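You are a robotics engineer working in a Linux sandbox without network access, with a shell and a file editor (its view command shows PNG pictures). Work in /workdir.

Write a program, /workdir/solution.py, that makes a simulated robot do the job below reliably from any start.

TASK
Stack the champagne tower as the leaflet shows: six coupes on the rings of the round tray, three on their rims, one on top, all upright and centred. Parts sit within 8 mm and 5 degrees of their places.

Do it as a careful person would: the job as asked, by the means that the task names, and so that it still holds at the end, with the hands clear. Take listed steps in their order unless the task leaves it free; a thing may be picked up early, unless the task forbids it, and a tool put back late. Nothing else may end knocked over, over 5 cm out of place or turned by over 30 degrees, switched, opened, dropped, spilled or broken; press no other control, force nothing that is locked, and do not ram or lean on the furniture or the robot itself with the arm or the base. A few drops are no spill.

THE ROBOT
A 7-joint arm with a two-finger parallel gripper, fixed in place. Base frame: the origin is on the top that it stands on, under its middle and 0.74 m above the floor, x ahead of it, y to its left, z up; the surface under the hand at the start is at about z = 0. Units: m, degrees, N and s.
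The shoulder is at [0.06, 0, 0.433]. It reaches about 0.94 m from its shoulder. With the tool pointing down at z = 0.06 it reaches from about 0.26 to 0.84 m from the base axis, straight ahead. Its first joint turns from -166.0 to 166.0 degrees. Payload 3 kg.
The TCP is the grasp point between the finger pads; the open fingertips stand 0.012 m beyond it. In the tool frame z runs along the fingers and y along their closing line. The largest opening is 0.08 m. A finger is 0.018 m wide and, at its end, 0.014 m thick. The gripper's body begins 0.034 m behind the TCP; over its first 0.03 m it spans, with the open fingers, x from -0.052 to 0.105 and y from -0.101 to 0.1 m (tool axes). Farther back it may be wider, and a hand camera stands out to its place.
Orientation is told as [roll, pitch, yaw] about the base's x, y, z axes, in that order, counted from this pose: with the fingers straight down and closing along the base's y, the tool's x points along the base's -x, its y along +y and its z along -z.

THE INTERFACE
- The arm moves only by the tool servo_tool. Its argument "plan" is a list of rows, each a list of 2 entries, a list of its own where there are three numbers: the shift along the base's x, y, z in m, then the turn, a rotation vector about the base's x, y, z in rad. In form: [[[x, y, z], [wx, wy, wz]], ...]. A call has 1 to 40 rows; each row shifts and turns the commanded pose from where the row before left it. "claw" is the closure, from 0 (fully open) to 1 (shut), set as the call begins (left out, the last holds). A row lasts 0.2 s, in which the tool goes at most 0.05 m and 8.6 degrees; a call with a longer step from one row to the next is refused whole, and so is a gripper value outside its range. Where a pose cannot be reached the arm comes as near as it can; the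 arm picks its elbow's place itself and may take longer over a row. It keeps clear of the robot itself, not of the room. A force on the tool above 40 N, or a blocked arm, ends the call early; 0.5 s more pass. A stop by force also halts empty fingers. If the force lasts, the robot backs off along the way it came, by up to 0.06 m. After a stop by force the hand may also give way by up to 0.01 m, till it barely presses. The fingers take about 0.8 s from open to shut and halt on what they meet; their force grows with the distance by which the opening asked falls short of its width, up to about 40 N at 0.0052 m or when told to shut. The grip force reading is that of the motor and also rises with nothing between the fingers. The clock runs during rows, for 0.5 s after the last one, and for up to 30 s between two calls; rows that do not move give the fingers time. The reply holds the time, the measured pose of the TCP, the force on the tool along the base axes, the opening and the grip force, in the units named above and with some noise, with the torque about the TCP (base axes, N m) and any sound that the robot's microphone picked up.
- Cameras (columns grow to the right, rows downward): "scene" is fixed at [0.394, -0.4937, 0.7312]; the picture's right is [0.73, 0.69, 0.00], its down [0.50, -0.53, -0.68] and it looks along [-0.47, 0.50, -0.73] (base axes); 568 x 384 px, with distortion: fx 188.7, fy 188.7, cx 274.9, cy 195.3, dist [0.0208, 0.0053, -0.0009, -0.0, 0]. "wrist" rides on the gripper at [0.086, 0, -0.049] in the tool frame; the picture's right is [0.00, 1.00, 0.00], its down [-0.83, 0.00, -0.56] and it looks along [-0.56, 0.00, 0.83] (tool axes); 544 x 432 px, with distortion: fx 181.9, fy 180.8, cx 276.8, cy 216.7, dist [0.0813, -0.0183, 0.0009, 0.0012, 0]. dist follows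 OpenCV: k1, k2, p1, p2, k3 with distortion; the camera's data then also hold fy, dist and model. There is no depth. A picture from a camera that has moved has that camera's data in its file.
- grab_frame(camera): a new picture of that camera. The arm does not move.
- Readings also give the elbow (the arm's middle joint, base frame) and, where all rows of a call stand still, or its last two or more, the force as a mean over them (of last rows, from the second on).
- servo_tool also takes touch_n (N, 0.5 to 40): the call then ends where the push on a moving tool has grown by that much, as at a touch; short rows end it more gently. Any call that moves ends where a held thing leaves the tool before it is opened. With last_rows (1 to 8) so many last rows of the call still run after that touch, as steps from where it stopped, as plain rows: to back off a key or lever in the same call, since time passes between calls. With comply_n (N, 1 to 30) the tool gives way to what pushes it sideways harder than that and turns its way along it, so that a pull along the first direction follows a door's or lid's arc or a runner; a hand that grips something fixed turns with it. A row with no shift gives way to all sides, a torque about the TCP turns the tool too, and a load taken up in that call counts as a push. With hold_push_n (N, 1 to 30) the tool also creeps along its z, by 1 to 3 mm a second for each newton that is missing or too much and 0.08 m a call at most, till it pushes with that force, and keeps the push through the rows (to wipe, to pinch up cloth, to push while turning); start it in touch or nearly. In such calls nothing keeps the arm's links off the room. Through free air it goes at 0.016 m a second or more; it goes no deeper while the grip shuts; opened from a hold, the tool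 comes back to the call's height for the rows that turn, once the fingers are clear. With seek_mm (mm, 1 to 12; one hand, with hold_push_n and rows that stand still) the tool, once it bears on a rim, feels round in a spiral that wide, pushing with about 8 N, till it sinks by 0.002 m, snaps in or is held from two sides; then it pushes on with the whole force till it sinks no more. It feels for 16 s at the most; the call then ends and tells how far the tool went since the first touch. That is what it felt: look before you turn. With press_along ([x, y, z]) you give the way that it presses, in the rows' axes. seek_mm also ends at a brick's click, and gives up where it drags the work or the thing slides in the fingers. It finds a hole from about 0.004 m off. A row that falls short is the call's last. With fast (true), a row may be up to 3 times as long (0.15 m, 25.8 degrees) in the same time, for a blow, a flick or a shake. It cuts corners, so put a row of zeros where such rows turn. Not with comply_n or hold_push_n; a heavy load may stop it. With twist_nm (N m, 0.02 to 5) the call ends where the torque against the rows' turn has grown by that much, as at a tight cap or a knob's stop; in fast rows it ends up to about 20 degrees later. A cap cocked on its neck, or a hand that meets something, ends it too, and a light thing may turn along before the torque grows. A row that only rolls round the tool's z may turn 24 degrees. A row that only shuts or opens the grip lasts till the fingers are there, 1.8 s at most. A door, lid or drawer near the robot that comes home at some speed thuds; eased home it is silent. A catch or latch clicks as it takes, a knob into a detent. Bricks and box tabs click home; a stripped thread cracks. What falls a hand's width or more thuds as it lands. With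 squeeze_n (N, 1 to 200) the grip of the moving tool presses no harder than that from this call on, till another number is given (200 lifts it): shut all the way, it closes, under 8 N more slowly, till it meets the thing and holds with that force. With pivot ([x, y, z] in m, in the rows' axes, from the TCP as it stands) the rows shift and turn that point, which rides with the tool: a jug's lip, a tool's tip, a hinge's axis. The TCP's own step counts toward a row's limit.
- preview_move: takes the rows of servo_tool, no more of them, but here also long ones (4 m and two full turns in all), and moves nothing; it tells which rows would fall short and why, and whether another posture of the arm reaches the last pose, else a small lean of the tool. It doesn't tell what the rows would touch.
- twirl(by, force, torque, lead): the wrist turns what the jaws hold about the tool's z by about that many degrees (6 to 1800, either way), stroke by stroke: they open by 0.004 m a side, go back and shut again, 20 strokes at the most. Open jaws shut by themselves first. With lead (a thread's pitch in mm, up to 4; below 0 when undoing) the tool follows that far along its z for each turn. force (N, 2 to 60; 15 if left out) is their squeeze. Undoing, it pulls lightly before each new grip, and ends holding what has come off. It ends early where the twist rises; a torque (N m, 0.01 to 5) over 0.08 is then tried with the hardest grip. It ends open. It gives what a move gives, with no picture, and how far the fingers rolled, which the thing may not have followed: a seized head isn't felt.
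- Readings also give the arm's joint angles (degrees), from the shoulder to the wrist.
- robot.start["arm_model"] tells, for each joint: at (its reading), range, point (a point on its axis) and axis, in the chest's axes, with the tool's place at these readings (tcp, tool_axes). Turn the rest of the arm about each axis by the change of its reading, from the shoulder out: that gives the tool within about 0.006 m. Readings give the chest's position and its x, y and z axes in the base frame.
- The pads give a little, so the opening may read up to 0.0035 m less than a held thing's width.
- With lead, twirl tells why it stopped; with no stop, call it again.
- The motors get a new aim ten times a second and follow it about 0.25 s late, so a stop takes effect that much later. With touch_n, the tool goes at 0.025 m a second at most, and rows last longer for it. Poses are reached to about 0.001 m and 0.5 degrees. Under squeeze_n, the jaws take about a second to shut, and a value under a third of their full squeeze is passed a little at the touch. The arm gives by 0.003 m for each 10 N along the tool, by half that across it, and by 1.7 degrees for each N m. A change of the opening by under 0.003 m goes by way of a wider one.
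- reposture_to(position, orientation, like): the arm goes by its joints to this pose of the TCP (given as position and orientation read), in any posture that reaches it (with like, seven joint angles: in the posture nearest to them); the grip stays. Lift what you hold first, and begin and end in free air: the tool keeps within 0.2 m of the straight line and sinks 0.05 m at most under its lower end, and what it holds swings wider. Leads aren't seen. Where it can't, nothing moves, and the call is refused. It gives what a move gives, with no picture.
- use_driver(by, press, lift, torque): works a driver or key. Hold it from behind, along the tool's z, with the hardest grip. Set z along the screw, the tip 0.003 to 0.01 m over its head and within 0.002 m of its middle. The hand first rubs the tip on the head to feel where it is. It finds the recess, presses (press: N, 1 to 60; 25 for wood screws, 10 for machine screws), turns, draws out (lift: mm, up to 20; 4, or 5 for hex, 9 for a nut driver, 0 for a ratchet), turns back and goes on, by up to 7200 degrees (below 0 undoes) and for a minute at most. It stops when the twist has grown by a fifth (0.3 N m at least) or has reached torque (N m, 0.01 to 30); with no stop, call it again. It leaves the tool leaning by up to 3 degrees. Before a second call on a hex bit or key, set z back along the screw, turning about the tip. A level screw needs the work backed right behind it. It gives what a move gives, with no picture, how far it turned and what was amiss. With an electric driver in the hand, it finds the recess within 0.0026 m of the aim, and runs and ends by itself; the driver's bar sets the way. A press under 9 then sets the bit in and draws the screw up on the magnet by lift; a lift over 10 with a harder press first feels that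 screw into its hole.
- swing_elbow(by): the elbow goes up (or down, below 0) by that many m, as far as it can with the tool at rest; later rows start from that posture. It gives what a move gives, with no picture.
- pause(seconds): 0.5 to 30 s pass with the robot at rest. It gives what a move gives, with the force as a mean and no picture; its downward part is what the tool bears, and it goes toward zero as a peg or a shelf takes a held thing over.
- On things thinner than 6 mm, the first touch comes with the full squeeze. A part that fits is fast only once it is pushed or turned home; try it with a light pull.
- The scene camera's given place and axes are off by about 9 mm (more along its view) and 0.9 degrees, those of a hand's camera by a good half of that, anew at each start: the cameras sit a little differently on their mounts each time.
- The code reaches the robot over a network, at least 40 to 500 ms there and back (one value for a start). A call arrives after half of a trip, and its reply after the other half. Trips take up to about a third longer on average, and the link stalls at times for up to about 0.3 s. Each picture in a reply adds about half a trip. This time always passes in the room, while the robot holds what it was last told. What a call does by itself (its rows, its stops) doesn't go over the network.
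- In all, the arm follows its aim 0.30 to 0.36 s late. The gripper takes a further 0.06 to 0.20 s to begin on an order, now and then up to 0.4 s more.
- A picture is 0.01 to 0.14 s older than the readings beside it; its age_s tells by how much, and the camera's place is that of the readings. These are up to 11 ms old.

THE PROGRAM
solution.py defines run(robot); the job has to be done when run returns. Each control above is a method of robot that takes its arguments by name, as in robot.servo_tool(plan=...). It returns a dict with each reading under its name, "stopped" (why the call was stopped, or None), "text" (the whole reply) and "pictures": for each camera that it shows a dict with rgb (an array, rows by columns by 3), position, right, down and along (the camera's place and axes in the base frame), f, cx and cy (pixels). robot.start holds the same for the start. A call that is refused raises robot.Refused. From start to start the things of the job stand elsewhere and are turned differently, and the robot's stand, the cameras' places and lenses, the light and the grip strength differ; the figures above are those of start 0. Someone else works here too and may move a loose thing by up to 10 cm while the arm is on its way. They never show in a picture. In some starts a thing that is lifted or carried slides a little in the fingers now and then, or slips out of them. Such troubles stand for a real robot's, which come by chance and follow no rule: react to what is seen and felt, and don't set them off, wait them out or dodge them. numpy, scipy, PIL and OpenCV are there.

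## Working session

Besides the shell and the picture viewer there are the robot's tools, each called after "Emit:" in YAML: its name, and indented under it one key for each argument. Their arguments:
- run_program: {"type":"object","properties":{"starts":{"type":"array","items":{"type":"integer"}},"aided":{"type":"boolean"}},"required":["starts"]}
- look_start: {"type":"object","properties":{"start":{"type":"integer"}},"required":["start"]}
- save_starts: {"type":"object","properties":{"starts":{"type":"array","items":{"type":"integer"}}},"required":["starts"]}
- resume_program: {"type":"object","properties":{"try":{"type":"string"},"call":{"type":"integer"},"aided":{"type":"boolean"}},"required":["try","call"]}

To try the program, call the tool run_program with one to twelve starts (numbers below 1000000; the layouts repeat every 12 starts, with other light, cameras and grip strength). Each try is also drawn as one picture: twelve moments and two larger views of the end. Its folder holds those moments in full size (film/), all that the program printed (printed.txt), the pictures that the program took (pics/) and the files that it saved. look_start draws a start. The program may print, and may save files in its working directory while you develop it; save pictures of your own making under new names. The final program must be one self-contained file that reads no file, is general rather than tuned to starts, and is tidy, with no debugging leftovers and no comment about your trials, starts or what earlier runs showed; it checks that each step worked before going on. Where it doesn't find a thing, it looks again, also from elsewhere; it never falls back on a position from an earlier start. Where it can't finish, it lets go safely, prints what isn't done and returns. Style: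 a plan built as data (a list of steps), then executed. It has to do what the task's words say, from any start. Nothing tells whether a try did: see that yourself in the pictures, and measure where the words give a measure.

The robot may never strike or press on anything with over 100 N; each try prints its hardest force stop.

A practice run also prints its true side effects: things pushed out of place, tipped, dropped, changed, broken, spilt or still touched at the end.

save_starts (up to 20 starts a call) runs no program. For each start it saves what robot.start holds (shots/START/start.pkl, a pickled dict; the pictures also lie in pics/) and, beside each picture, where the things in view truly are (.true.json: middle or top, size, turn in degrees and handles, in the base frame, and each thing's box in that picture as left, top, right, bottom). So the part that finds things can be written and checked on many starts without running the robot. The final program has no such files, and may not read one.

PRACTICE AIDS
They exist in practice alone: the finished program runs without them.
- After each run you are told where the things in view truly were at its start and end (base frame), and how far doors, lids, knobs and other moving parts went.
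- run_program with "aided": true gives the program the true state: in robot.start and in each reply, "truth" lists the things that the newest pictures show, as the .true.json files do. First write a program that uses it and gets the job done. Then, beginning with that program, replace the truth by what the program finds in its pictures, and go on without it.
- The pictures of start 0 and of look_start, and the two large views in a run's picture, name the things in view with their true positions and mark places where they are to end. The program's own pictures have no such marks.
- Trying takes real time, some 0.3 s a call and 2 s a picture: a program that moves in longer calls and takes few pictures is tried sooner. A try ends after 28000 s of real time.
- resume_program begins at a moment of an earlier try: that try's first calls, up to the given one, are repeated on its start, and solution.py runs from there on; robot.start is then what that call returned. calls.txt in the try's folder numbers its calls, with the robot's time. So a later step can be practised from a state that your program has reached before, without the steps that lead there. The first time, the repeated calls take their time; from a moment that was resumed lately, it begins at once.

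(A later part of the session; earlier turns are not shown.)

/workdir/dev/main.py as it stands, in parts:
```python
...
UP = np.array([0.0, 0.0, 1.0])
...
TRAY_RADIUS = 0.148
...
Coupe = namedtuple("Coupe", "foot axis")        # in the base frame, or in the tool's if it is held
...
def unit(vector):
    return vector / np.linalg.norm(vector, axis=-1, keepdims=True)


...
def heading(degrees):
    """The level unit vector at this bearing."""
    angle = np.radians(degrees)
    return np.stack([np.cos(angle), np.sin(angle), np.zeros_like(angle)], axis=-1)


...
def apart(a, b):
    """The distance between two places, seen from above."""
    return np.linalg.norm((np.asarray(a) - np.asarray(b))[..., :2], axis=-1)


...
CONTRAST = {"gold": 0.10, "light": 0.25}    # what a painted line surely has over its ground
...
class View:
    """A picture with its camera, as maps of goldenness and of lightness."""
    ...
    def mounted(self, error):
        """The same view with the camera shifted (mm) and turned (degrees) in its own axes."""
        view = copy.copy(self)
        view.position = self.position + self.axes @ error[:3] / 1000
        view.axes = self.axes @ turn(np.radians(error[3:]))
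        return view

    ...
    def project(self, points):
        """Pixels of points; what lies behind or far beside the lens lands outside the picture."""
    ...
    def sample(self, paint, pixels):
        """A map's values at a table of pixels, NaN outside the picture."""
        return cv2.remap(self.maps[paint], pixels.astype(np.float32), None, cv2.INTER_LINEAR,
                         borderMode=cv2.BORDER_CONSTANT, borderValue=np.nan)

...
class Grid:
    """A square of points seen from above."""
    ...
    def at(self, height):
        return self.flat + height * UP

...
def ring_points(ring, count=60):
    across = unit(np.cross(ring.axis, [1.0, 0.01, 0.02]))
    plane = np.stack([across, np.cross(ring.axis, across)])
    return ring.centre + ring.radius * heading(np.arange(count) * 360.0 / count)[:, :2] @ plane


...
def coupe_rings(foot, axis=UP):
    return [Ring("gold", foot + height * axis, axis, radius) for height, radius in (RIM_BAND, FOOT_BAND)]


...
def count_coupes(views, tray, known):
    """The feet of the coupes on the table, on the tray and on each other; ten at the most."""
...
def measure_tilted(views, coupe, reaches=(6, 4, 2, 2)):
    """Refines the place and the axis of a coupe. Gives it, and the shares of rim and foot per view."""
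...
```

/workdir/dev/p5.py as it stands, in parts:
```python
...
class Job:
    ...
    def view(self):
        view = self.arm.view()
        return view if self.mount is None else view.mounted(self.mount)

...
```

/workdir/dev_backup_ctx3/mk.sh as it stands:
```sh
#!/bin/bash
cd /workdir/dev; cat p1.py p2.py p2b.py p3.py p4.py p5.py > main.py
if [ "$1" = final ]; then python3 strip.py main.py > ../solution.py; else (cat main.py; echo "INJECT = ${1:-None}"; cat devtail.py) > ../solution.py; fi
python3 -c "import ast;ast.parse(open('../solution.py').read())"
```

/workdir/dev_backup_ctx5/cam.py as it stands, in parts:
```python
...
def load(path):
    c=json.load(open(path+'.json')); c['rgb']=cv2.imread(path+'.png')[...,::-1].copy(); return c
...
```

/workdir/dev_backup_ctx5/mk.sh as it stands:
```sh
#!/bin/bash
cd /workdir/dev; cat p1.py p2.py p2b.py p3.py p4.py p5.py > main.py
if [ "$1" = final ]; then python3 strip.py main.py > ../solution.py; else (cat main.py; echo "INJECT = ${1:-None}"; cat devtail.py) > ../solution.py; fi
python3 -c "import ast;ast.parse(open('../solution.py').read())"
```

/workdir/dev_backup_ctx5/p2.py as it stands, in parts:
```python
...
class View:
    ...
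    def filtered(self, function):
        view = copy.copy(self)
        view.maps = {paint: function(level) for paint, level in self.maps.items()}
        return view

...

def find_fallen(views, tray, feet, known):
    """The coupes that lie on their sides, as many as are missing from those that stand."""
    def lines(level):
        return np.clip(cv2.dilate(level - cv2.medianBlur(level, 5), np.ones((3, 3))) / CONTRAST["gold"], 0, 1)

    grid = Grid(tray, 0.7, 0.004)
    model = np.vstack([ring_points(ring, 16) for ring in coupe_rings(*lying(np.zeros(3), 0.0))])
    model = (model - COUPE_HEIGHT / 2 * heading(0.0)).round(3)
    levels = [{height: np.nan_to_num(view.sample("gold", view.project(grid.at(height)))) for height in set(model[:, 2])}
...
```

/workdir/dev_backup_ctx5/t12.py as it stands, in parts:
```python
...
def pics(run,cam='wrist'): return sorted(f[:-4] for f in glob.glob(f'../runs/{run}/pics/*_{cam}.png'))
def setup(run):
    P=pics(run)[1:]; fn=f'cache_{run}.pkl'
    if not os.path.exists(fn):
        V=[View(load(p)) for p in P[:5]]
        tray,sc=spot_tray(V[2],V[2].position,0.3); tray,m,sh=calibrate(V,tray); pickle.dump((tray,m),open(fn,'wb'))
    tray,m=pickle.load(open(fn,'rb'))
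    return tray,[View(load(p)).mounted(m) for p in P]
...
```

```bash
cd /workdir && grep -h "INJECT fall" runs/022_*/log.txt | tr '\n' ';'; echo; for s in 54 56 57; do echo "== $s"; awk '/INJECT fall/{f=1} f' runs/022_start$s/log.txt | grep -E "SETBACK|refuge|INJECT|NEW (champagne coupe|tower)|TEXT|fallen|CHOOSE|survey|sight" | grep -v "swing_elbow out of reach" | cut -c1-215 | head -$([ $s = 57 ] && echo 44 || echo 20); done
```

```text
#94 INJECT fall 4 [0.3413 0.0617 0.1209];#237 INJECT fall 10 [ 0.4951 -0.3219 0.2125];#206 INJECT fall 8 [ 0.3859 -0.3623 0.12 ];#109 INJECT fall 5 [0.614 0.0787 0.122 ];#74 INJECT fall 3 [0.5208 0.0078 0.1221];#190 INJECT fall 8 [ 0.3794 -0.3234 0.1643];#166 INJECT fall 5 [ 0.3188 -0.3521 0.1224];#112 INJECT fall 5 [0.4177 0.2004 0.1226];#235 INJECT fall 10 [0.5564 0.1239 0.21 ];#195 INJECT fall 8 [ 0.3628 -0.353 0.1645];#261 INJECT fall 10 [ 0.4542 -0.3075 0.21 ];#65 INJECT fall 3 [ 0.2833 -0.1052 0.1213];
== 54
#166 INJECT fall 5 [ 0.3188 -0.3521 0.1224]
#169 SETBACK injected fall (0.3273 -0.3909 0.2079) 0
#173  NEW champagne coupe (0.288 -0.418 0.036) 84
#179 fallen ((0.3858 [ 0.2876 -0.419 0.036 ] -121.7))
#187 fallen ((0.4714 [ 0.2874 -0.4188 0.036 ] -121.3) (0.1686 [-0.1158 -0.2581 0.036 ] -101.8) (0.1497 [-0.1071 -0.1663 0.036 ] 88.77))
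#187 survey 9 ((0 3) (0 2) (1 0) (1 1) (1 2) (2 0)) ([1.4 1.6] [-3. -3.4] [ 1. -0.5] [-1.3 -0.1])
#188 CHOOSE (0 1.383 [ 0.2261 -0.2216 0. ] [ 0.4586 -0.3575 0.005 ] 0.2304 [ 0.3 -45.7 0.1 -10.2 11.8 -22.9] [ 0.6 -40.1 0.1 -10.2 11.8 -66. ]) 300
#190 sight ([ 0.2266 -0.221 0. ] [0. 0. 1.]) [0.0006 0.0006 0. ] [[0.8833 0.5667]]
#212 CHOOSE (0 1.221 [ 0.8277 -0.2002 0. ] [ 0.5438 -0.3547 0.005 ] 0 [ 0.8 -12.9 0.1 -10. 0. 50.4] [ 0.6 -33.5 0.1 -10. 0. -41.5]) 240
#214 sight ([ 0.8274 -0.2007 0. ] [0. 0. 1.]) [-0.0004 -0.0005 0. ] [[0.9667 0.7 ]]
#244 fallen ((0.5544 [ 0.2879 -0.4177 0.036 ] -121.4) (0.4117 [ 0.2881 -0.4176 0.036 ] -121.3))
#244 survey 9 ((0 3) (1 0) (1 1) (1 2) (2 0)) ([1.8 1.8] [-2.5 -3.5] [ 1.4 -3.4] [ 1.8 -0.1] [-1. 0.2])
#244 SETBACK a coupe of the tower is off its mark (0.4945 -0.2251 0.3802) 0.0226
#253 fallen ((0.5125 [ 0.2869 -0.4204 0.036 ] -122.7) (0.3589 [ 0.2869 -0.4204 0.036 ] -122.7))
#253 survey 9 ((0 3) (1 0) (1 1) (1 2) (2 0)) ([1.3 1.8] [-3.2 -3.2] [ 1.2 -3.1] [1.4 0. ] [-1.3 0.7])
#254 CHOOSE (0 0.5099 [ 0.4547 -0.3609 0.005 ] [ 0.4586 -0.3575 0.005 ] 0 [ 0.6 -45.3 0.1 10. 0. 45.3] [ 0.6 -45.1 0.1 10. 0. 37.6]) 60
#256 sight ([ 0.4545 -0.3601 0.005 ] [0. 0. 1.]) [-0.0002 0.0008 0. ] [[0.9333 0.4833]]
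#285 fallen ((0.5156 [ 0.2883 -0.4189 0.036 ] -121.7) (0.3731 [ 0.2884 -0.4187 0.036 ] -121.8))
#285 survey 9 ((1 0) (1 1) (1 2) (2 0)) ([1.9 1.5] [-2.8 -3.7] [ 1.4 -3.3] [ 0.7 -2.8] [ 1.5 -0.6] [-0.8 -0.1])
#286 CHOOSE (0 1.387 [ 0.0921 -0.3851 0. ] [ 0.4554 -0.2584 0.095 ] 0 [ 0.4 -82.4 0.1 -10. 0. -60.1] [ 0.5 -28.5 0.2 -10. 0. 6. ]) 180
== 56
#235 INJECT fall 10 [0.5564 0.1239 0.21 ]
#236  TEXT servo_tool heard: thud (0.5195 0.1513 0.2968) 0.0154 (28.8 11.4 -7.1 122.7 -10 67.9 4.3)
#238 SETBACK injected fall (0.5196 0.1512 0.2967) 0
#242  NEW champagne coupe (0.62 0.149 0.05) 0
#242  NEW champagne coupe (0.667 0.213 0.038) 80
#248 fallen ((0.7058 [0.6658 0.2131 0.036 ] -141.8) (0.3197 [0.5864 0.2065 0.041 ] 25.04) (0.2353 [0.4314 0.1287 0.041 ] -168.5))
#248 survey 9 ((2 0)) ([-2.6 -0.5] [-1.1 1.2] [-2. -1.8] [-1. -1.1] [-0.4 -2.2] [-0.6 0.5] [2.3 0.1] [-0.3 1.1] [-1.4 -2.1])
#249 CHOOSE (0 5.615 [0.701 0.2407 0.031 ] [0.6447 0.3335 0.031 ] 4 [ 0.7 21.5 0.1 7. 24.3 109.6] [ 0.7 29.5 0.1 6.5 14.1 -13.9]) 226
#251 sight ([0.7072 0.2341 0.031 ] [-0.7979 -0.5926 0.1104]) [ 0.0062 -0.0066 0. ] [[0.4 0.7833]]
#256  NEW champagne coupe (0.569 0.081 0.05) 0
#256  NEW champagne coupe (0.618 0.144 0.05) 0
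#269  NEW champagne coupe (0.634 0.373 0.035) 84
#275 fallen ((0.8928 [0.6339 0.3741 0.036 ] 101.8) (0.7317 [0.6338 0.3741 0.036 ] 101.8) (0.3014 [0.4644 0.0381 0.041 ] 0.3877))
#275 survey 9 ((0 0) (2 0)) ([-0.6 1.6] [-0.3 -1.8] [-0.2 -1. ] [-1.6 -5.3] [-0.4 0.1] [ 0.7 -3.4] [-0.4 0.7] [-1.3 -2.7])
#275 SETBACK a coupe still lies on its side (0.6541 0.2636 0.3798) 0.0227
#283 fallen ((0.8378 [0.6339 0.3756 0.036 ] 102.1) (0.6958 [0.6339 0.3756 0.036 ] 102.1) (0.2406 [0.6428 0.0825 0.041 ] -15.14))
#283 survey 9 ((0 0) (2 0)) ([-0.6 1.2] [-0.8 -2.1] [-0.4 -0.8] [-2.8 -4.9] [-1.2 -0.1] [ 0.6 -3.1] [-0.2 1.1] [-1.6 -2.5])
#284 CHOOSE (0 2.202 [0.6433 0.3318 0.031 ] [0.7939 0.3772 0. ] 0 [ 0.7 37.8 0. 4.4 38.9 77.5] [ 0.8 29.9 0.1 -13.8 -43.2 5.6]) 1097
#286 sight ([0.642 0.3295 0.031 ] [-0.1925 0.9751 0.1104]) [-0.0013 -0.0023 0. ] [[0.85 0.7167]]
#304  NEW champagne coupe (0.795 0.377 0.045) 0
== 57
#195 INJECT fall 8 [ 0.3628 -0.353 0.1645]
#196  TEXT servo_tool heard: thud (0.4395 -0.336 0.25) 0.0155 (-45.1 12.7 5 130.2 -10.4 45.1 57.6)
#198 SETBACK injected fall (0.4393 -0.3362 0.25) 0.0002
#202  NEW champagne coupe (0.461 -0.354 0.05) 0
#202  NEW champagne coupe (0.373 -0.353 0.05) 0
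#202  NEW champagne coupe (0.422 -0.355 0.103) 80
#208 fallen ((0.3614 [ 0.4131 -0.3961 0.041 ] -20.84) (0.3236 [ 0.4861 -0.4045 0.041 ] 41.33) (0.2589 [ 0.3494 -0.2946 0.041 ] 109.3))
#216 fallen ((0.3956 [ 0.5037 -0.4018 0.041 ] 171.3) (0.3547 [ 0.4164 -0.3918 0.041 ] -25.08) (0.2375 [ 0.3551 -0.2896 0.041 ] 107.9))
#224 fallen ((0.5189 [ 0.4314 -0.4065 0.041 ] 0.939) (0.4147 [ 0.5048 -0.3988 0.041 ] 173.3) (0.2861 [ 0.5272 -0.8622 0.036 ] 71.04))
#224 survey 9 ((1 1) (1 2) (2 0)) ([-0.9 1.6] [ 1. -0.6] [ 0.4 -0.5] [ 4.7 -1.5] [ 0.2 -0. ] [-2. -0.4] [-0.9 1.2])
#225 CHOOSE (0 7.053 [ 0.3866 -0.4072 0.036 ] [ 0.694 -0.3634 0.031 ] 4 [ 0.5 -52.2 0.1 7.2 28.5 -33.4] [ 0.7 -29.9 0.1 6.3 1.6 1. ]) 14
#228 sight ([ 0.3879 -0.4079 0.036 ] [0.9934 0.0294 0.1104]) [ 0.0013 -0.0007 0. ] [[0.1167 0.1667]]
#228 SETBACK the coupe is no longer where it was (0.3825 -0.4425 0.0962) 0.0221
#238 fallen ((0.4631 [ 0.4312 -0.4056 0.041 ] 0.1106) (0.4631 [ 0.4312 -0.4056 0.041 ] 0.1106) (0.2442 [ 0.4915 -0.4139 0.041 ] -110.5))
#247 fallen ((0.3458 [ 0.4896 -0.4111 0.041 ] 36.94) (0.3261 [ 0.4189 -0.3999 0.041 ] 152) (0.2342 [ 0.4857 -0.8807 0.036 ] 111.9))
#255 survey 10 ((1 2) (1 1) (2 0)) ([-1.2 1.5] [ 1. -0.6] [ 0.1 -0.4] [ 4.5 -1.7] [0. 0.] [-1.9 -0.2] [-0.9 1.4])
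#256 CHOOSE (0 0.3396 [ 0.5255 -0.2843 0.095 ] [ 0.4988 -0.3296 0.095 ] 0 [ 0.6 -34.7 0.2 10. 0. 34.7] [ 0.5 -40.9 0.2 10. 0. -4.1]) 60
#258 sight ([ 0.5239 -0.289 0.095 ] [0. 0. 1.]) [-0.0017 -0.0047 0. ] [[0.0833 0.25 ]]
#258 SETBACK the coupe is no longer where it was (0.5242 -0.3327 0.2243) 0.0221
#268 survey 10 ((0 3) (1 2) (1 1) (2 0)) ([-0.3 1.9] [ 0.9 -0.6] [ 0.5 -0.4] [ 1.1 -0. ] [-1.7 0.3] [-0.7 1.6])
#269 CHOOSE (0 5.888 [ 0.4606 -0.3539 0.005 ] [ 0.4553 -0.3533 0.005 ] 0.7744 [ 0.5 -45.6 0.1 10.8 21.6 10.1] [ 0.5 -45.9 0.1 10.8 21.6 10.5]) 60
#270 SETBACK the arm fell short (0.4337 -0.3936 0.1481) 0.0223
#272 SETBACK the arm fell short (0.4256 -0.3969 0.1802) 0.022
#282 survey 10 ((1 2) (1 1) (2 0)) ([-1. 1.5] [ 0.3 -1.9] [ 0.9 -0.3] [ 4.3 -2.3] [-0. 0.6] [-2. 0.1] [-1. 1.5])
#283 CHOOSE (0 0.3318 [ 0.5237 -0.2867 0.095 ] [ 0.4988 -0.3296 0.095 ] 0 [ 0.6 -35.3 0.2 10. 0. 27.8] [ 0.5 -40.9 0.2 10. 0. -4.1]) 60
#285 sight ([ 0.5202 -0.2902 0.095 ] [0. 0. 1.]) [-0.0035 -0.0034 0. ] [[0.1 0.2]]
#285 SETBACK the coupe is no longer where it was (0.5166 -0.331 0.2257) 0.022
#296 fallen ((0.3042 [ 0.5001 -0.402 0.041 ] 168.8) (0.26 [ 0.4174 -0.4003 0.041 ] -36.26) (0.2094 [ 0.3906 -0.2127 0.041 ] 119.9))
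#305 fallen ((0.4589 [ 0.4285 -0.3998 0.041 ] -0.8313) (0.4044 [ 0.5044 -0.3977 0.041 ] 174.4) (0.2547 [ 0.3943 -0.2194 0.041 ] 108.3))
#314 fallen ((0.4531 [ 0.4327 -0.3997 0.041 ] 0.1229) (0.4414 [ 0.5042 -0.3975 0.041 ] 174) (0.3044 [ 0.3924 -0.2201 0.041 ] 108.6))
#314 survey 9 ((0 3) (1 1) (1 2) (2 0)) ([-0.4 1.6] [ 0.2 -2.4] [ 1. -0.3] [0.6 0.4] [-1.9 -0.7] [-0.7 1.1])
#315 CHOOSE (0 2.239 [ 0.4595 -0.3554 0.005 ] [ 0.4553 -0.3533 0.005 ] 0.7744 [ 0.5 -45.8 0.1 10.8 21.6 10.3] [ 0.6 -44.5 0.1 10.8 21.6 54. ]) 60
#316 SETBACK the arm fell short (0.4317 -0.3952 0.1485) 0.0226
#318 SETBACK the arm fell short (0.4237 -0.3986 0.1828) 0.0218
#322  NEW champagne coupe (0.459 -0.357 0.05) 0
#329 fallen ((0.3203 [ 0.5019 -0.4015 0.036 ] 141.8) (0.2972 [ 0.5594 -0.285 0.041 ] -104.4) (0.2236 [ 0.4126 -0.4024 0.041 ] -40.12))
#337 fallen ((0.3394 [ 0.5024 -0.3996 0.041 ] 168.7) (0.3281 [ 0.5638 -0.2855 0.041 ] -104.4) (0.2978 [ 0.4688 -0.8596 0.036 ] -162.1))
#345 fallen ((0.4956 [ 0.4314 -0.3982 0.041 ] 1.087) (0.4158 [ 0.5025 -0.3994 0.041 ] 168.5) (0.2753 [ 0.5597 -0.3007 0.041 ] -22.49))
#345 survey 9 ((0 3) (1 1) (1 2) (2 0)) ([-0.3 1.7] [-1.3 -2.5] [ 1.1 -0.5] [0.9 0.3] [-1.6 -0.4] [-0.6 0.9])
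#346 CHOOSE (0 10.05 [ 0.3867 -0.399 0.036 ] [ 0.203 -0.2748 0.031 ] 4 [ 0.5 -51.6 0.1 7.2 28.5 -33.8] [ 0.3 -61.9 0.1 7.5 32.5 19. ]) 9
#348 sight ([ 0.3831 -0.4052 0.036 ] [0.991 0.076 0.1104]) [-0.0036 -0.0062 0. ] [[0.0833 0.35 ]]
#348 SETBACK the coupe is no longer where it was (0.3833 -0.4335 0.0996) 0.0218
#359 fallen ((0.4867 [ 0.4293 -0.3956 0.041 ] -2.204) (0.4867 [ 0.4293 -0.3956 0.041 ] -2.204) (0.3581 [ 0.4183 -0.3948 0.041 ] -35.32))
#359 survey 9 ((1 1) (1 2) (2 0)) ([-0.8 1.6] [-1.7 -2.1] [ 0.8 -0.6] [ 3.2 -3.9] [0.2 0.1] [-2.1 -0.4] [-0.8 1.2])
```

```bash
cd /workdir/dev && ls t*.py; grep -l find_fallen t*.py; ls ../runs/022_start57/pics | sed -n '1,6p'; ls ../runs/022_start57/pics | wc -l; cat ../runs/022_start57/pics/$(ls ../runs/022_start57/pics | grep json | sed -n 3p) | head -c 700; echo; grep -E "^#(19[89]|2[012][0-9]) " ../runs/022_start57/log.txt | grep PIC | cut -c1-110; cat $(grep -l find_fallen t*.py | tail -1)
```

```text
t1.py
t10.py
t11.py
t12.py
t13.py
t14.py
t15.py
t16.py
t17.py
t18.py
t19.py
t2.py
t20.py
t21.py
t3.py
t4.py
t5.py
t6.py
t7.py
t8.py
t9.py
t12.py
000_scene.json
000_scene.png
000_wrist.json
000_wrist.png
001_scene.json
001_scene.png
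262
{"position": [0.0573, -0.5, 0.73], "right": [0.0038, -1.0, 0.0], "down": [-0.8234, -0.0032, -0.5674], "along": [0.5674, 0.0022, -0.8234], "f": 218.4, "cx": 274.9, "cy": 195.3, "fy": 218.4, "dist": [0.0208, 0.0053, -0.0009, -0.0, 0], "model": "radial", "age_s": 0.067}
#202  PIC wrist t 315.8 (0.2897 -0.4328 0.379) (0.1 23.9 -91.9) 0.0221 q (-57 6 -9 116 11 79 21)
#204  PIC wrist t 318.3 (0.5095 -0.3516 0.3814) (0 11.8 -97.9) 0.0221 q (-41 10 0 112 11 64 51)
#206  PIC wrist t 320.3 (0.6448 -0.2858 0.3797) (0.2 -0.1 -85.9) 0.0221 q (-32 20 7 98 -2 60 61)
#208  PIC wrist t 323 (0.4298 -0.181 0.3794) (0.3 -0.1 -85.9) 0.0221 q (-31 -20 5 148 2 51 57)
#210  PIC wrist t 335.5 (0.2552 -0.2668 0.3797) (0.2 24 -23.7) 0.0221 q (-35 -21 -12 146 -13 77 -16)
#212  PIC wrist t 338.7 (0.6227 -0.3239 0.3825) (0.3 11.9 -89.6) 0.0221 q (-25 23 -9 92 14 71 50)
#214  PIC wrist t 341.7 (0.3736 -0.1014 0.381) (0.3 -0.1 -47.9) 0.0221 q (-16 -36 -1 161 0 55 30)
#216  PIC wrist t 346.4 (0.549 0.0518 0.3801) (0.3 24.1 66.2) 0.0221 q (7 1 5 122 -20 71 -44)
#218  PIC wrist t 368.2 (0.2437 -0.2728 0.3792) (0.3 24 4.3) 0.0221 q (-24 -27 -21 151 -27 75 -33)
#220  PIC wrist t 371.4 (0.6136 -0.3427 0.3801) (0 -0.2 -1.7) 0.0221 q (-16 21 -17 98 7 61 -34)
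#222  PIC wrist t 374.5 (0.3697 -0.1123 0.3786) (0.1 -0.3 -49.8) 0.0221 q (-12 -36 -7 161 -5 55 34)
#224  PIC wrist t 379.1 (0.6286 0.04 0.3801) (0.3 23.8 64.3) 0.0221 q (11 14 -1 105 -19 75 -46)
#228  PIC wrist t 417.2 (0.3825 -0.4425 0.0962) (7.3 28.3 -85.2) 0.0221 q (-49 44 -10 105 31 58 5)
import sys,glob,json,time,pickle,os,re
import main
from main import *
from cam import load
main.note=lambda *a:0
np.set_printoptions(precision=3,suppress=True,linewidth=170)
def pics(run,cam='wrist'): return sorted(f[:-4] for f in glob.glob(f'../runs/{run}/pics/*_{cam}.png'))
def setup(run):
    P=pics(run)[1:]; fn=f'cache_{run}.pkl'
    if not os.path.exists(fn):
        V=[View(load(p)) for p in P[:5]]
        tray,sc=spot_tray(V[2],V[2].position,0.3); tray,m,sh=calibrate(V,tray); pickle.dump((tray,m),open(fn,'wb'))
    tray,m=pickle.load(open(fn,'rb'))
    return tray,[View(load(p)).mounted(m) for p in P]
if __name__=='__main__':
  for run,sl in (('014_start1',slice(-12,-8)),('014_start1',slice(-8,None)),('014_start3',slice(-12,-8)),('013_start29',slice(-12,-8)),('013_start29',slice(-8,None))):
    tray,V=setup(run); V=V[sl]; t=time.time()
    g,A,vt=find_fallen(V,tray,[]); print(run,round(time.time()-t,1))
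    best=vt.max(0)
    for p in g.peaks(best,0.1,0.05)[:5]:
        ix=np.argwhere(apart(g.flat,p)<1e-5)[0]; a=A[vt[:,ix[0],ix[1]].argmax()]
        c,sh=measure_coupe(V,lying(p,a)); c2,sh2=measure_tilted(V,c,(3,2))
        print('  ',round(best[tuple(ix)],2),c.foot+.045*c.axis,round(bearing(c.axis)),np.sort(sh@[.65,.35])[::-1][:4],'|',c2.foot+.045*c2.axis,round(np.degrees(np.arccos(c2.axis[2]))),np.sort(sh2@[.65,.35])[::-1][:4])
```

```bash
cd /workdir && ls runs/022_start57/pics | grep -c true; grep -lE "NEW champagne coupe \(.*\) [1-9][0-9]+$" runs/01[5-9]*/log.txt runs/02*/log.txt | tr '\n' ' '; grep -hE "NEW champagne coupe \(.*\) [1-9][0-9]+$" runs/01[5-9]*/log.txt runs/02*/log.txt | awk '{print $7,$8}' | sort | uniq -c | tr '\n' ';'; python3 - <<'E'
from PIL import Image
import glob
P=sorted(glob.glob('/workdir/runs/022_start57/pics/*_wrist.png'))
import re
L=[l for l in open('/workdir/runs/022_start57/log.txt') if 'PIC wrist' in l]
print(len(P),len(L))
i=[k for k,l in enumerate(L) if l.startswith('#202 ')][0]+1
ims=[Image.open(p).convert('RGB') for p in P[i:i+4]]
w,h=ims[0].size
W=Image.new('RGB',(2*w,2*h))
for k,im in enumerate(ims): W.paste(im,((k%2)*w,(k//2)*h))
W.save('/tmp/v.png')
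E
```

```text
0
runs/015_start0/log.txt runs/015_start1/log.txt runs/015_start3/log.txt runs/016_start0/log.txt runs/016_start1/log.txt runs/016_start4/log.txt runs/017_start41/log.txt runs/018_start0/log.txt runs/018_start10/log.txt runs/018_start2/log.txt runs/018_start5/log.txt runs/018_start7/log.txt runs/018_start8/log.txt runs/021_start1/log.txt runs/021_start12/log.txt runs/021_start4/log.txt runs/021_start5/log.txt runs/022_start50/log.txt runs/022_start53/log.txt runs/022_start54/log.txt runs/022_start56/log.txt runs/022_start57/log.txt       3 0.035) 84;     10 0.035) 85;     38 0.036) 84;      1 0.038) 80;      4 0.038) 81;      1 0.038) 88;      1 0.039) 78;      1 0.04) 84;      1 0.041) 84;      1 0.103) 80;      1 0.127) 35;129 128
```

View /tmp/v.png

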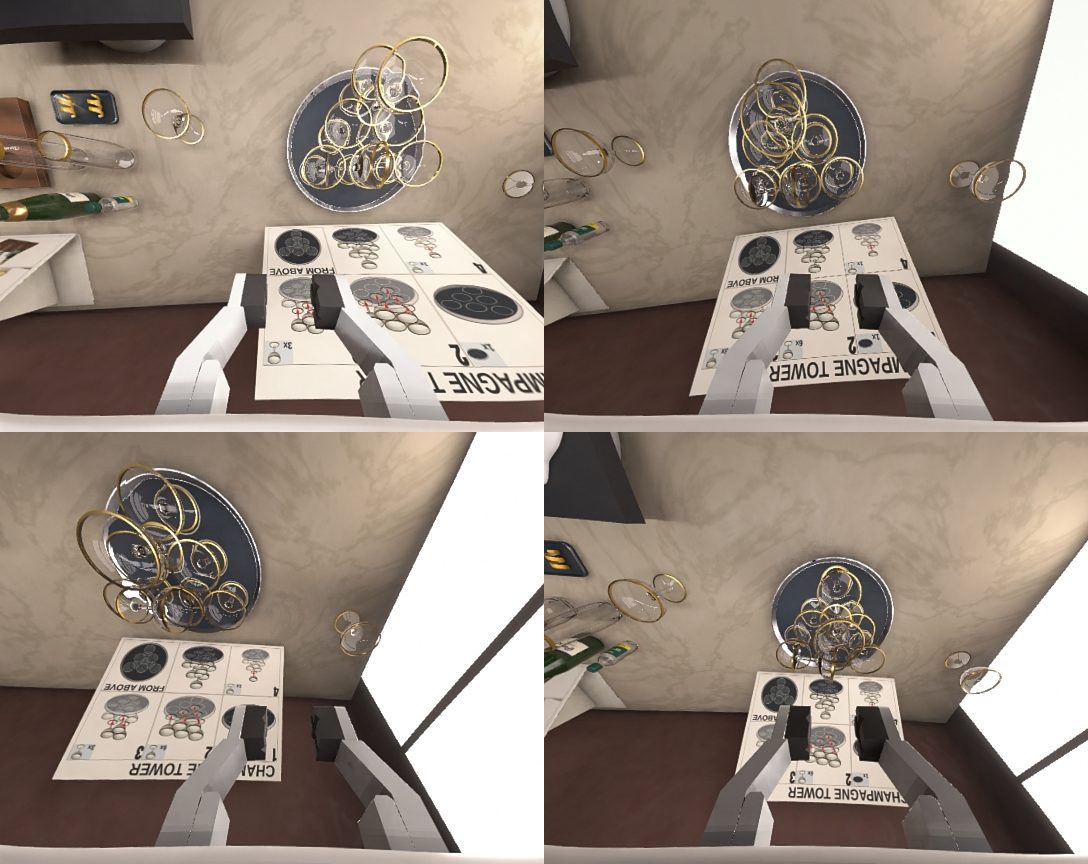

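```bash
cd /workdir/dev && cat > t22.py <<'E'
"""dataset of surveys with a stray coupe"""
from t12 import *
from multiprocessing import Pool
def surveys(run):
    out=[];k=0;grp=[];truth=None;n=0
    for l in open(f'../runs/{run}/log.txt'):
        if 'PIC wrist' in l:
            z=float(re.search(r'\((.*?)\)',l).group(1).split()[2]); grp=grp+[k] if z>0.36 else []; k+=1
        m=re.search(r'NEW champagne coupe \((.*)\) (\d+)$',l)
        if m and int(m.group(2))>20: truth=np.array(m.group(1).split()+[m.group(2)],float); n=0
        if 'CHOOSE' in l and ' 0.03' in l.split(']')[0]: truth=None
        if re.match(r'#\d+ survey',l):
            if truth is not None and n<2 and len(grp)>=4 and int(l.split()[2])<10: out.append((l.split()[0],list(grp),truth)); n+=1
            grp=[]
    return out
def work(run):
    S=surveys(run); res=[]
    if not S: return res
    tray,V=setup(run)
    for call,grp,truth in S:
        res.append((run,call,grp,truth,tray,count_coupes([V[i] for i in grp],tray,[])))
    return res
if __name__=='__main__':
    runs=[r.split('/')[-1] for p in sys.argv[1:] for r in sorted(glob.glob(f'../runs/{p}_*'))]
    D=pickle.load(open('strays.pkl','rb')) if os.path.exists('strays.pkl') else []
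    with Pool(2) as p: D+=sum(p.map(work,runs,1),[])
    pickle.dump(D,open('strays.pkl','wb')); print(len(D),[(d[0],d[1],len(d[2]),len(d[5])) for d in D if len(d[5])!=9])
E
OMP_NUM_THREADS=1 timeout 560 python3 t22.py 018 021 022
```

```text
54 [('018_start10', '#310', 8, 7), ('018_start2', '#258', 4, 8), ('018_start2', '#383', 4, 6), ('018_start2', '#392', 4, 6), ('018_start5', '#235', 4, 8), ('018_start5', '#261', 4, 8), ('018_start5', '#287', 4, 8), ('018_start5', '#313', 4, 8), ('018_start5', '#337', 4, 8), ('018_start5', '#362', 4, 8), ('018_start5', '#387', 4, 8), ('018_start5', '#411', 4, 8), ('018_start5', '#435', 4, 8), ('018_start5', '#459', 4, 8), ('018_start7', '#356', 4, 6), ('018_start7', '#385', 4, 6), ('018_start7', '#393', 4, 7), ('018_start8', '#205', 4, 8), ('018_start8', '#213', 4, 8), ('021_start5', '#431', 4, 8), ('022_start54', '#244', 4, 8)]
```

```bash
cd /workdir/dev && cat > t23.py <<'E'
from t12 import *
from multiprocessing import Pool
def unexplained(view, feet):
    """A map of the gold lines in a view that none of these standing coupes accounts for."""
    level = view.maps["gold"]
    lines = np.clip((level - cv2.medianBlur(level, 5)) / CONTRAST["gold"], 0, 1)
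    rings = [view.project(ring_points(ring)).round().astype(np.int32) for foot in feet for ring in coupe_rings(foot)]
    known = cv2.polylines(np.zeros(level.shape, np.uint8), rings, True, 1, W)
    out = cv2.dilate(lines * (1 - known), np.ones((3, 3)))
    return np.where(known, np.maximum(out, NEUTRAL), out).astype(np.float32)
W=2; NEUTRAL=0.25
def find_strays(views, tray, feet, top=6):
    grid, heights = Grid(tray, 0.65, 0.004), np.arange(0.0, 0.28, 0.004)
    maps = [copy.copy(v) for v in views]
    for v in maps: v.maps = {"gold": unexplained(v, feet)}
    votes = np.zeros((len(heights),) + grid.flat.shape[:2], np.float32)
    near = apart(grid.flat[..., :2], tray[:2]) < TRAY_RADIUS + 0.05
    for k, h in enumerate(heights):
        m = near if h > 0.11 else np.ones_like(near)
        pts = grid.at(h)[m]
        pts = np.resize(pts, (-(-len(pts) // 500), 500, 3))
        each = np.array([v.sample("gold", v.project(pts)).ravel()[:m.sum()] for v in maps])
        n = np.isfinite(each).sum(0)
        votes[k][m] = np.nansum(each, 0) / np.maximum(n, 3)
    return grid, heights, votes
def hough(grid, heights, votes, N=6000):
    idx = np.argpartition(-votes.ravel(), N)[:N]
    cells = np.stack(np.unravel_index(idx, votes.shape), -1)
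    pts = grid.flat[cells[:, 1], cells[:, 2]] + heights[cells[:, 0], None] * UP
    pad = 26
    V = np.pad(votes, pad); strides = np.array(V.strides) // 4; flat = V.ravel()
    base = (cells + pad) @ strides
    best = []
    for rise in np.arange(-20.0, 81.0, 10.0):
        for ang in np.arange(0.0, 360.0, 10.0 / np.cos(np.radians(rise))):
            axis = unit(heading(ang) + np.tan(np.radians(rise)) * UP)
            model = np.vstack([ring_points(r, n) for r, n in zip(coupe_rings(np.zeros(3), axis), (24, 16))])
            off = np.rint(model[:, [2, 0, 1]] / grid.step).astype(int) @ strides
            cand, count = np.unique((base[:, None] - off).ravel(), return_counts=True)
            cand = cand[np.argsort(-count)[:30]]
            score = flat[np.clip(cand[:, None] + off, 0, len(flat) - 1)].mean(1)
            for c, s in zip(cand, score):
                z, x, y = np.array(np.unravel_index(c, V.shape)) - pad
                best.append((s, Coupe(grid.flat[0, 0] + grid.step * np.array([x, y, z]), axis)))
    best.sort(key=lambda b: -b[0]); out = []
    for s, c in best:
        if all(np.linalg.norm(c.foot + .045 * c.axis - o.foot - .045 * o.axis) > 0.03 or c.axis @ o.axis < 0.7 for _, o in out): out.append((s, c))
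        if len(out) == 5: break
    return out
def work(d):
    run, call, grp, truth, tray, feet = d
    P = pics(run)[1:]; m = pickle.load(open(f'cache_{run}.pkl', 'rb'))[1]
    V = [View(load(P[i])).mounted(m) for i in grp]; t = time.time()
    G = find_strays(V, tray, feet); t1 = time.time(); out = hough(*G); t2 = time.time(); s = ''
    for q, c in out[:3]:
        c2, sh = measure_tilted(V, c)
        s += ' | %.2f %.2f d%3.0f t%3.0f' % (q, np.sort(sh @ [.65, .35])[-3:].mean(), 1000 * np.linalg.norm(c2.foot + .045 * c2.axis - truth[:3]), np.degrees(np.arccos(c2.axis[2])))
    return '%s %s v%d f%d z%.3f t%d %s  %.0f+%.0fs' % (run[:3] + '/' + run[9:], call, len(grp), len(feet), truth[2], truth[3], s, t1 - t, t2 - t1)
if __name__ == '__main__':
    D = pickle.load(open('strays.pkl', 'rb')); seen = {}
    D = [d for d in D if seen.setdefault((d[0], tuple(d[3][:2].round(1))), d[1]) == d[1] or '57' in d[0]]
    with Pool(2) as p:
        for r in p.imap(work, D): print(r, flush=True)
E
OMP_NUM_THREADS=1 timeout 560 python3 t23.py
```

```text
018/0 #245 v8 f9 z0.036 t84  | 0.60 0.56 d  4 t 84 | 0.53 0.44 d  7 t 93 | 0.50 0.46 d  8 t 93  3+2s
018/10 #246 v4 f9 z0.036 t84  | 0.43 0.78 d  1 t 84 | 0.37 0.58 d 85 t 96 | 0.32 0.33 d  9 t108  2+2s
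018/2 #258 v4 f8 z0.036 t84  | 0.40 0.56 d  4 t 83 | 0.33 0.27 d 20 t 89 | 0.31 0.33 d  7 t 98  1+1s
018/2 #383 v4 f6 z0.036 t84  | 0.44 0.66 d  2 t 84 | 0.37 0.22 d290 t110 | 0.36 0.16 d285 t 85  1+1s
018/5 #78 v4 f9 z0.035 t85  | 0.65 0.61 d  2 t 85 | 0.50 0.34 d  3 t 99 | 0.50 0.51 d 85 t 96  1+2s
018/5 #235 v4 f8 z0.036 t84  | 0.73 0.79 d  2 t 84 | 0.61 0.70 d357 t 85 | 0.50 0.37 d 10 t 99  1+2s
018/5 #459 v4 f8 z0.036 t84  | 0.71 0.81 d  2 t 84 | 0.69 0.81 d400 t 84 | 0.55 0.63 d 84 t 96  1+2s
018/7 #83 v4 f9 z0.036 t84  | 0.51 0.71 d  2 t 84 | 0.42 0.52 d 86 t 96 | 0.39 0.31 d  9 t103  1+1s
018/7 #356 v4 f6 z0.036 t84  | 0.48 0.53 d  2 t 84 | 0.39 0.20 d318 t104 | 0.38 0.15 d329 t 70  1+1s
018/8 #111 v12 f9 z0.036 t84  | 0.41 0.50 d  4 t 81 | 0.35 0.36 d  7 t104 | 0.34 0.19 d1211 t 69  2+1s
018/8 #205 v4 f8 z0.036 t84  | 0.44 0.63 d  3 t 84 | 0.39 0.49 d 12 t 95 | 0.34 0.44 d 86 t 96  1+1s
018/8 #292 v4 f9 z0.036 t84  | 0.47 0.65 d  1 t 84 | 0.39 0.51 d 86 t 96 | 0.35 0.34 d  8 t105  1+1s
021/1 #181 v4 f9 z0.036 t84  | 0.76 0.71 d  1 t 83 | 0.58 0.83 d201 t  1 | 0.56 0.49 d201 t 80  1+1s
021/12 #234 v4 f9 z0.036 t84  | 0.69 0.68 d  1 t 82 | 0.62 0.49 d355 t 78 | 0.59 0.49 d329 t 87  1+1s
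021/4 #203 v4 f9 z0.036 t84  | 0.69 0.74 d  2 t 84 | 0.49 0.35 d 10 t100 | 0.46 0.57 d 85 t 96  1+1s
021/4 #319 v4 f9 z0.036 t84  | 0.81 0.97 d  2 t 84 | 0.55 0.64 d 86 t 96 | 0.55 0.29 d  8 t 82  1+1s
021/5 #219 v4 f9 z0.036 t84  | 0.67 0.83 d  2 t 84 | 0.50 0.59 d 85 t 96 | 0.50 0.36 d  7 t 99  1+1s
021/5 #423 v4 f9 z0.035 t84  | 0.61 0.73 d  2 t 84 | 0.48 0.59 d 85 t 96 | 0.47 0.36 d  8 t 91  1+1s
022/50 #221 v4 f9 z0.036 t84  | 0.69 0.90 d  1 t 84 | 0.55 0.65 d 85 t 96 | 0.52 0.44 d  6 t102  1+2s
022/50 #250 v4 f9 z0.035 t85  | 0.68 0.80 d  1 t 85 | 0.48 0.57 d 85 t 95 | 0.47 0.36 d  8 t 90  1+2s
022/53 #203 v4 f9 z0.036 t84  | 0.72 0.75 d  2 t 84 | 0.54 0.55 d 85 t 95 | 0.52 0.39 d 12 t 92  1+1s
022/53 #230 v4 f9 z0.036 t84  | 0.78 0.89 d  1 t 84 | 0.57 0.63 d 85 t 96 | 0.53 0.43 d  5 t 91  1+1s
022/54 #187 v8 f9 z0.036 t84  | 0.38 0.48 d  1 t 82 | 0.35 0.20 d432 t 95 | 0.35 0.25 d462 t116  2+1s
022/56 #248 v4 f9 z0.038 t80  | 0.72 0.71 d  3 t 83 | 0.68 0.61 d 84 t 97 | 0.61 0.41 d 18 t 82  1+1s
022/56 #275 v4 f9 z0.035 t84  | 0.74 0.74 d  2 t 83 | 0.57 0.47 d234 t 91 | 0.57 0.46 d256 t 67  1+2s
022/57 #224 v12 f9 z0.103 t80  | 0.67 0.86 d  1 t 80 | 0.49 0.46 d 10 t102 | 0.48 0.68 d 85 t100  3+1s
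```

```bash
cd /workdir/dev && python3 - <<'E'
t=open('p2.py').read()
t=t[:t.index("def find_fallen(")]+'''def unexplained(view, coupes):
    """The same view, reduced to the gold lines that none of these coupes accounts for."""
    rings = [view.project(ring_points(ring)).round().astype(np.int32)
             for coupe in coupes for ring in coupe_rings(*coupe)]
    known = cv2.polylines(np.zeros_like(view.maps["gold"]), rings, True, 1.0, WIDTH)

    def lines(level):
        line = np.clip((level - cv2.medianBlur(level, 5)) / CONTRAST["gold"], 0, 1)
        return np.maximum(cv2.dilate(line * (1 - known), np.ones((3, 3))), NEUTRAL * known)

    return view.filtered(lines)


def spot_fallen(views, grid, top):
    """Guesses at a coupe in any pose up to this height, from points that lie on lines in all the views."""
    def agreement(height):
        each = np.array([view.sample("gold", view.project(grid.at(height))) for view in views])
        return np.nansum(each, axis=0) / np.maximum(np.isfinite(each).sum(axis=0), 3)

    margin = int(0.11 / grid.step)
    votes = np.pad(np.dstack([agreement(height) for height in np.arange(0.0, top, grid.step)]), margin)
    strides = np.array(votes.strides) // votes.itemsize
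    bright = np.argpartition(-votes.ravel(), 6000)[:6000]
    guesses = []
    for rise in np.radians(np.arange(-20.0, 81.0, 10.0)):
        for axis in np.cos(rise) * heading(np.arange(0.0, 360.0, 10.0 / np.cos(rise))) + np.sin(rise) * UP:
            model = np.vstack([ring_points(ring, 20) for ring in coupe_rings(np.zeros(3), axis)])
            offsets = np.rint(model / grid.step).astype(int) @ strides
            cells, counts = np.unique(bright[:, None] - offsets, return_counts=True)
            cells = cells[np.argsort(-counts)[:30]]
            scores = votes.take(cells[:, None] + offsets).mean(axis=1)
            index = np.array(np.unravel_index(cells[scores.argmax()], votes.shape)) - margin
            guesses.append((scores.max(), Coupe(grid.flat[0, 0] + grid.step * index, axis)))
    return [coupe for _, coupe in sorted(guesses, key=lambda guess: -guess[0])[:6]]


def find_fallen(views, tray, feet):
    """The coupes that lie, lean or are caught in the tower, as many as are missing from those that stand."""
    def quality(coupe, lines):
        points = np.array([ring_points(ring) for ring in coupe_rings(*coupe)])
        shares = [np.nan_to_num(view.sample("gold", view.project(points))).mean() for view in lines]
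        return np.sort(shares)[-3:].mean()

    coupes = [Coupe(foot, UP) for foot in feet]
    while len(coupes) < LIMIT:
        lines = [unexplained(view, coupes) for view in views]
        guesses = spot_fallen(lines, Grid(tray, 0.68, 0.004), 0.11) + spot_fallen(lines, Grid(tray, 0.18, 0.004), 0.28)
        found = [measure_tilted(views, guess) for guess in guesses]
        best, sh = max(found, key=lambda c: quality(c[0], lines))
        REPORT.append((quality(best, lines), np.sort(sh @ [.65, .35])[-3:].mean(), best))
        coupes.append(best)
    return coupes[len(feet):]
WIDTH, NEUTRAL, LIMIT, REPORT = 2, 0.25, 11, []
'''
open('p2.py','w').write(t)
E
./mk.sh; cat > t24.py <<'E'
from t12 import *
from multiprocessing import Pool
main.WIDTH,main.NEUTRAL=int(sys.argv[1]),float(sys.argv[2])
def work(d):
    run, call, grp, truth, tray, feet = d
    P = pics(run)[1:]; m = pickle.load(open(f'cache_{run}.pkl', 'rb'))[1]
    V = [View(load(P[i])).mounted(m) for i in grp[:int(sys.argv[3])]]; main.REPORT.clear(); main.LIMIT=len(feet)+2
    find_fallen(V,tray,feet); (q,s,c),(q2,s2,c2)=main.REPORT; e=1000*(c.foot+.045*c.axis-truth[:3])
    return '%s v%d f%d: %.2f %.2f d%.0f dz%.0f dt%.0f| %.2f %.2f t%.0f r%.2f' % (run[1:3] + '/' + run[9:], len(V), len(feet), q,s,np.linalg.norm(e),e[2],np.degrees(np.arccos(c.axis[2]))-truth[3],q2,s2,np.degrees(np.arccos(c2.axis[2])),apart(c2.foot[:2],tray[:2]))
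if __name__ == '__main__':
    D = pickle.load(open('strays.pkl', 'rb')); seen = {}
    D = [d for d in D if seen.setdefault((d[0], tuple(d[3][:2].round(1))), d[1]) == d[1] and (len(d[5])==9)]
    with Pool(2) as p: R=p.map(work, D,1)
    for a,b in zip(R[::2],R[1::2]+['']): print(a.ljust(62),b)
E
OMP_NUM_THREADS=1 timeout 280 python3 t24.py 2 0.25 12; echo; OMP_NUM_THREADS=1 timeout 280 python3 t24.py 3 0.15 12
```

```text
18/0 v8 f9: 0.66 0.57 d3 dz3 dt0| 0.56 0.44 t100 r0.07         18/10 v4 f9: 0.59 0.78 d1 dz-0 dt0| 0.32 0.12 t78 r0.55
18/5 v4 f9: 0.74 0.60 d2 dz-2 dt-0| 0.36 0.19 t108 r0.57       18/7 v4 f9: 0.64 0.71 d2 dz-1 dt0| 0.36 0.16 t85 r0.58
18/8 v12 f9: 0.56 0.49 d4 dz-2 dt-3| 0.33 0.09 t112 r0.68      18/8 v4 f9: 0.54 0.65 d1 dz0 dt-0| 0.32 0.25 t100 r0.02
21/1 v4 f9: 0.86 0.71 d1 dz-0 dt-1| 0.56 0.48 t77 r0.07        21/12 v4 f9: 0.80 0.66 d2 dz1 dt-2| 0.60 0.50 t81 r0.07
21/4 v4 f9: 0.79 0.74 d2 dz-2 dt-0| 0.35 0.38 t91 r0.07        21/4 v4 f9: 0.96 0.97 d2 dz-1 dt-0| 0.37 0.41 t89 r0.07
21/5 v4 f9: 0.83 0.81 d2 dz-2 dt0| 0.39 0.27 t76 r0.58         21/5 v4 f9: 0.75 0.72 d2 dz-1 dt-0| 0.47 0.42 t109 r0.09
22/50 v4 f9: 0.82 0.90 d1 dz-1 dt0| 0.46 0.30 t79 r0.05        22/50 v4 f9: 0.83 0.79 d1 dz-0 dt-0| 0.45 0.33 t100 r0.02
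22/53 v4 f9: 0.83 0.76 d2 dz2 dt1| 0.50 0.41 t93 r0.05         22/53 v4 f9: 0.86 0.89 d1 dz0 dt0| 0.43 0.40 t110 r0.08
22/54 v8 f9: 0.51 0.47 d1 dz0 dt-2| 0.38 0.19 t85 r0.57        22/56 v4 f9: 0.80 0.72 d3 dz-3 dt3| 0.59 0.43 t99 r0.01
22/56 v4 f9: 0.82 0.74 d2 dz1 dt-1| 0.61 0.47 t92 r0.08        22/57 v12 f9: 0.80 0.86 d1 dz-1 dt-0| 0.51 0.51 t50 r0.05

18/0 v8 f9: 0.66 0.57 d3 dz3 dt0| 0.55 0.21 t81 r0.58          18/10 v4 f9: 0.58 0.78 d1 dz-0 dt0| 0.32 0.12 t78 r0.55
18/5 v4 f9: 0.75 0.61 d2 dz-2 dt-0| 0.37 0.18 t71 r0.57        18/7 v4 f9: 0.64 0.71 d2 dz-1 dt0| 0.36 0.16 t85 r0.58
18/8 v12 f9: 0.56 0.49 d4 dz-2 dt-3| 0.33 0.09 t112 r0.68      18/8 v4 f9: 0.54 0.65 d1 dz0 dt-0| 0.30 0.17 t86 r0.58
21/1 v4 f9: 0.86 0.71 d1 dz-0 dt-1| 0.51 0.20 t71 r0.21        21/12 v4 f9: 0.80 0.66 d2 dz1 dt-2| 0.66 0.26 t66 r0.36
21/4 v4 f9: 0.79 0.74 d2 dz-2 dt-0| 0.31 0.31 t39 r0.09        21/4 v4 f9: 0.96 0.97 d2 dz-1 dt-0| 0.31 0.16 t118 r0.39
21/5 v4 f9: 0.81 0.81 d2 dz-2 dt0| 0.39 0.27 t76 r0.58         21/5 v4 f9: 0.75 0.72 d2 dz-1 dt-0| 0.44 0.16 t93 r0.57
22/50 v4 f9: 0.82 0.90 d1 dz-1 dt0| 0.33 0.12 t54 r0.71        22/50 v4 f9: 0.83 0.79 d1 dz-0 dt-0| 0.33 0.19 t41 r0.56
22/53 v4 f9: 0.83 0.76 d2 dz2 dt1| 0.38 0.19 t102 r0.57        22/53 v4 f9: 0.86 0.89 d1 dz0 dt0| 0.37 0.14 t108 r0.57
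22/54 v8 f9: 0.50 0.47 d1 dz0 dt-2| 0.38 0.19 t85 r0.57        22/56 v4 f9: 0.73 0.47 d12 dz-12 dt15| 0.43 0.34 t106 r0.14
22/56 v4 f9: 0.82 0.71 d2 dz1 dt-1| 0.46 0.22 t42 r0.53        22/57 v12 f9: 0.64 0.85 d1 dz-1 dt-0| 0.51 0.21 t83 r0.57
```

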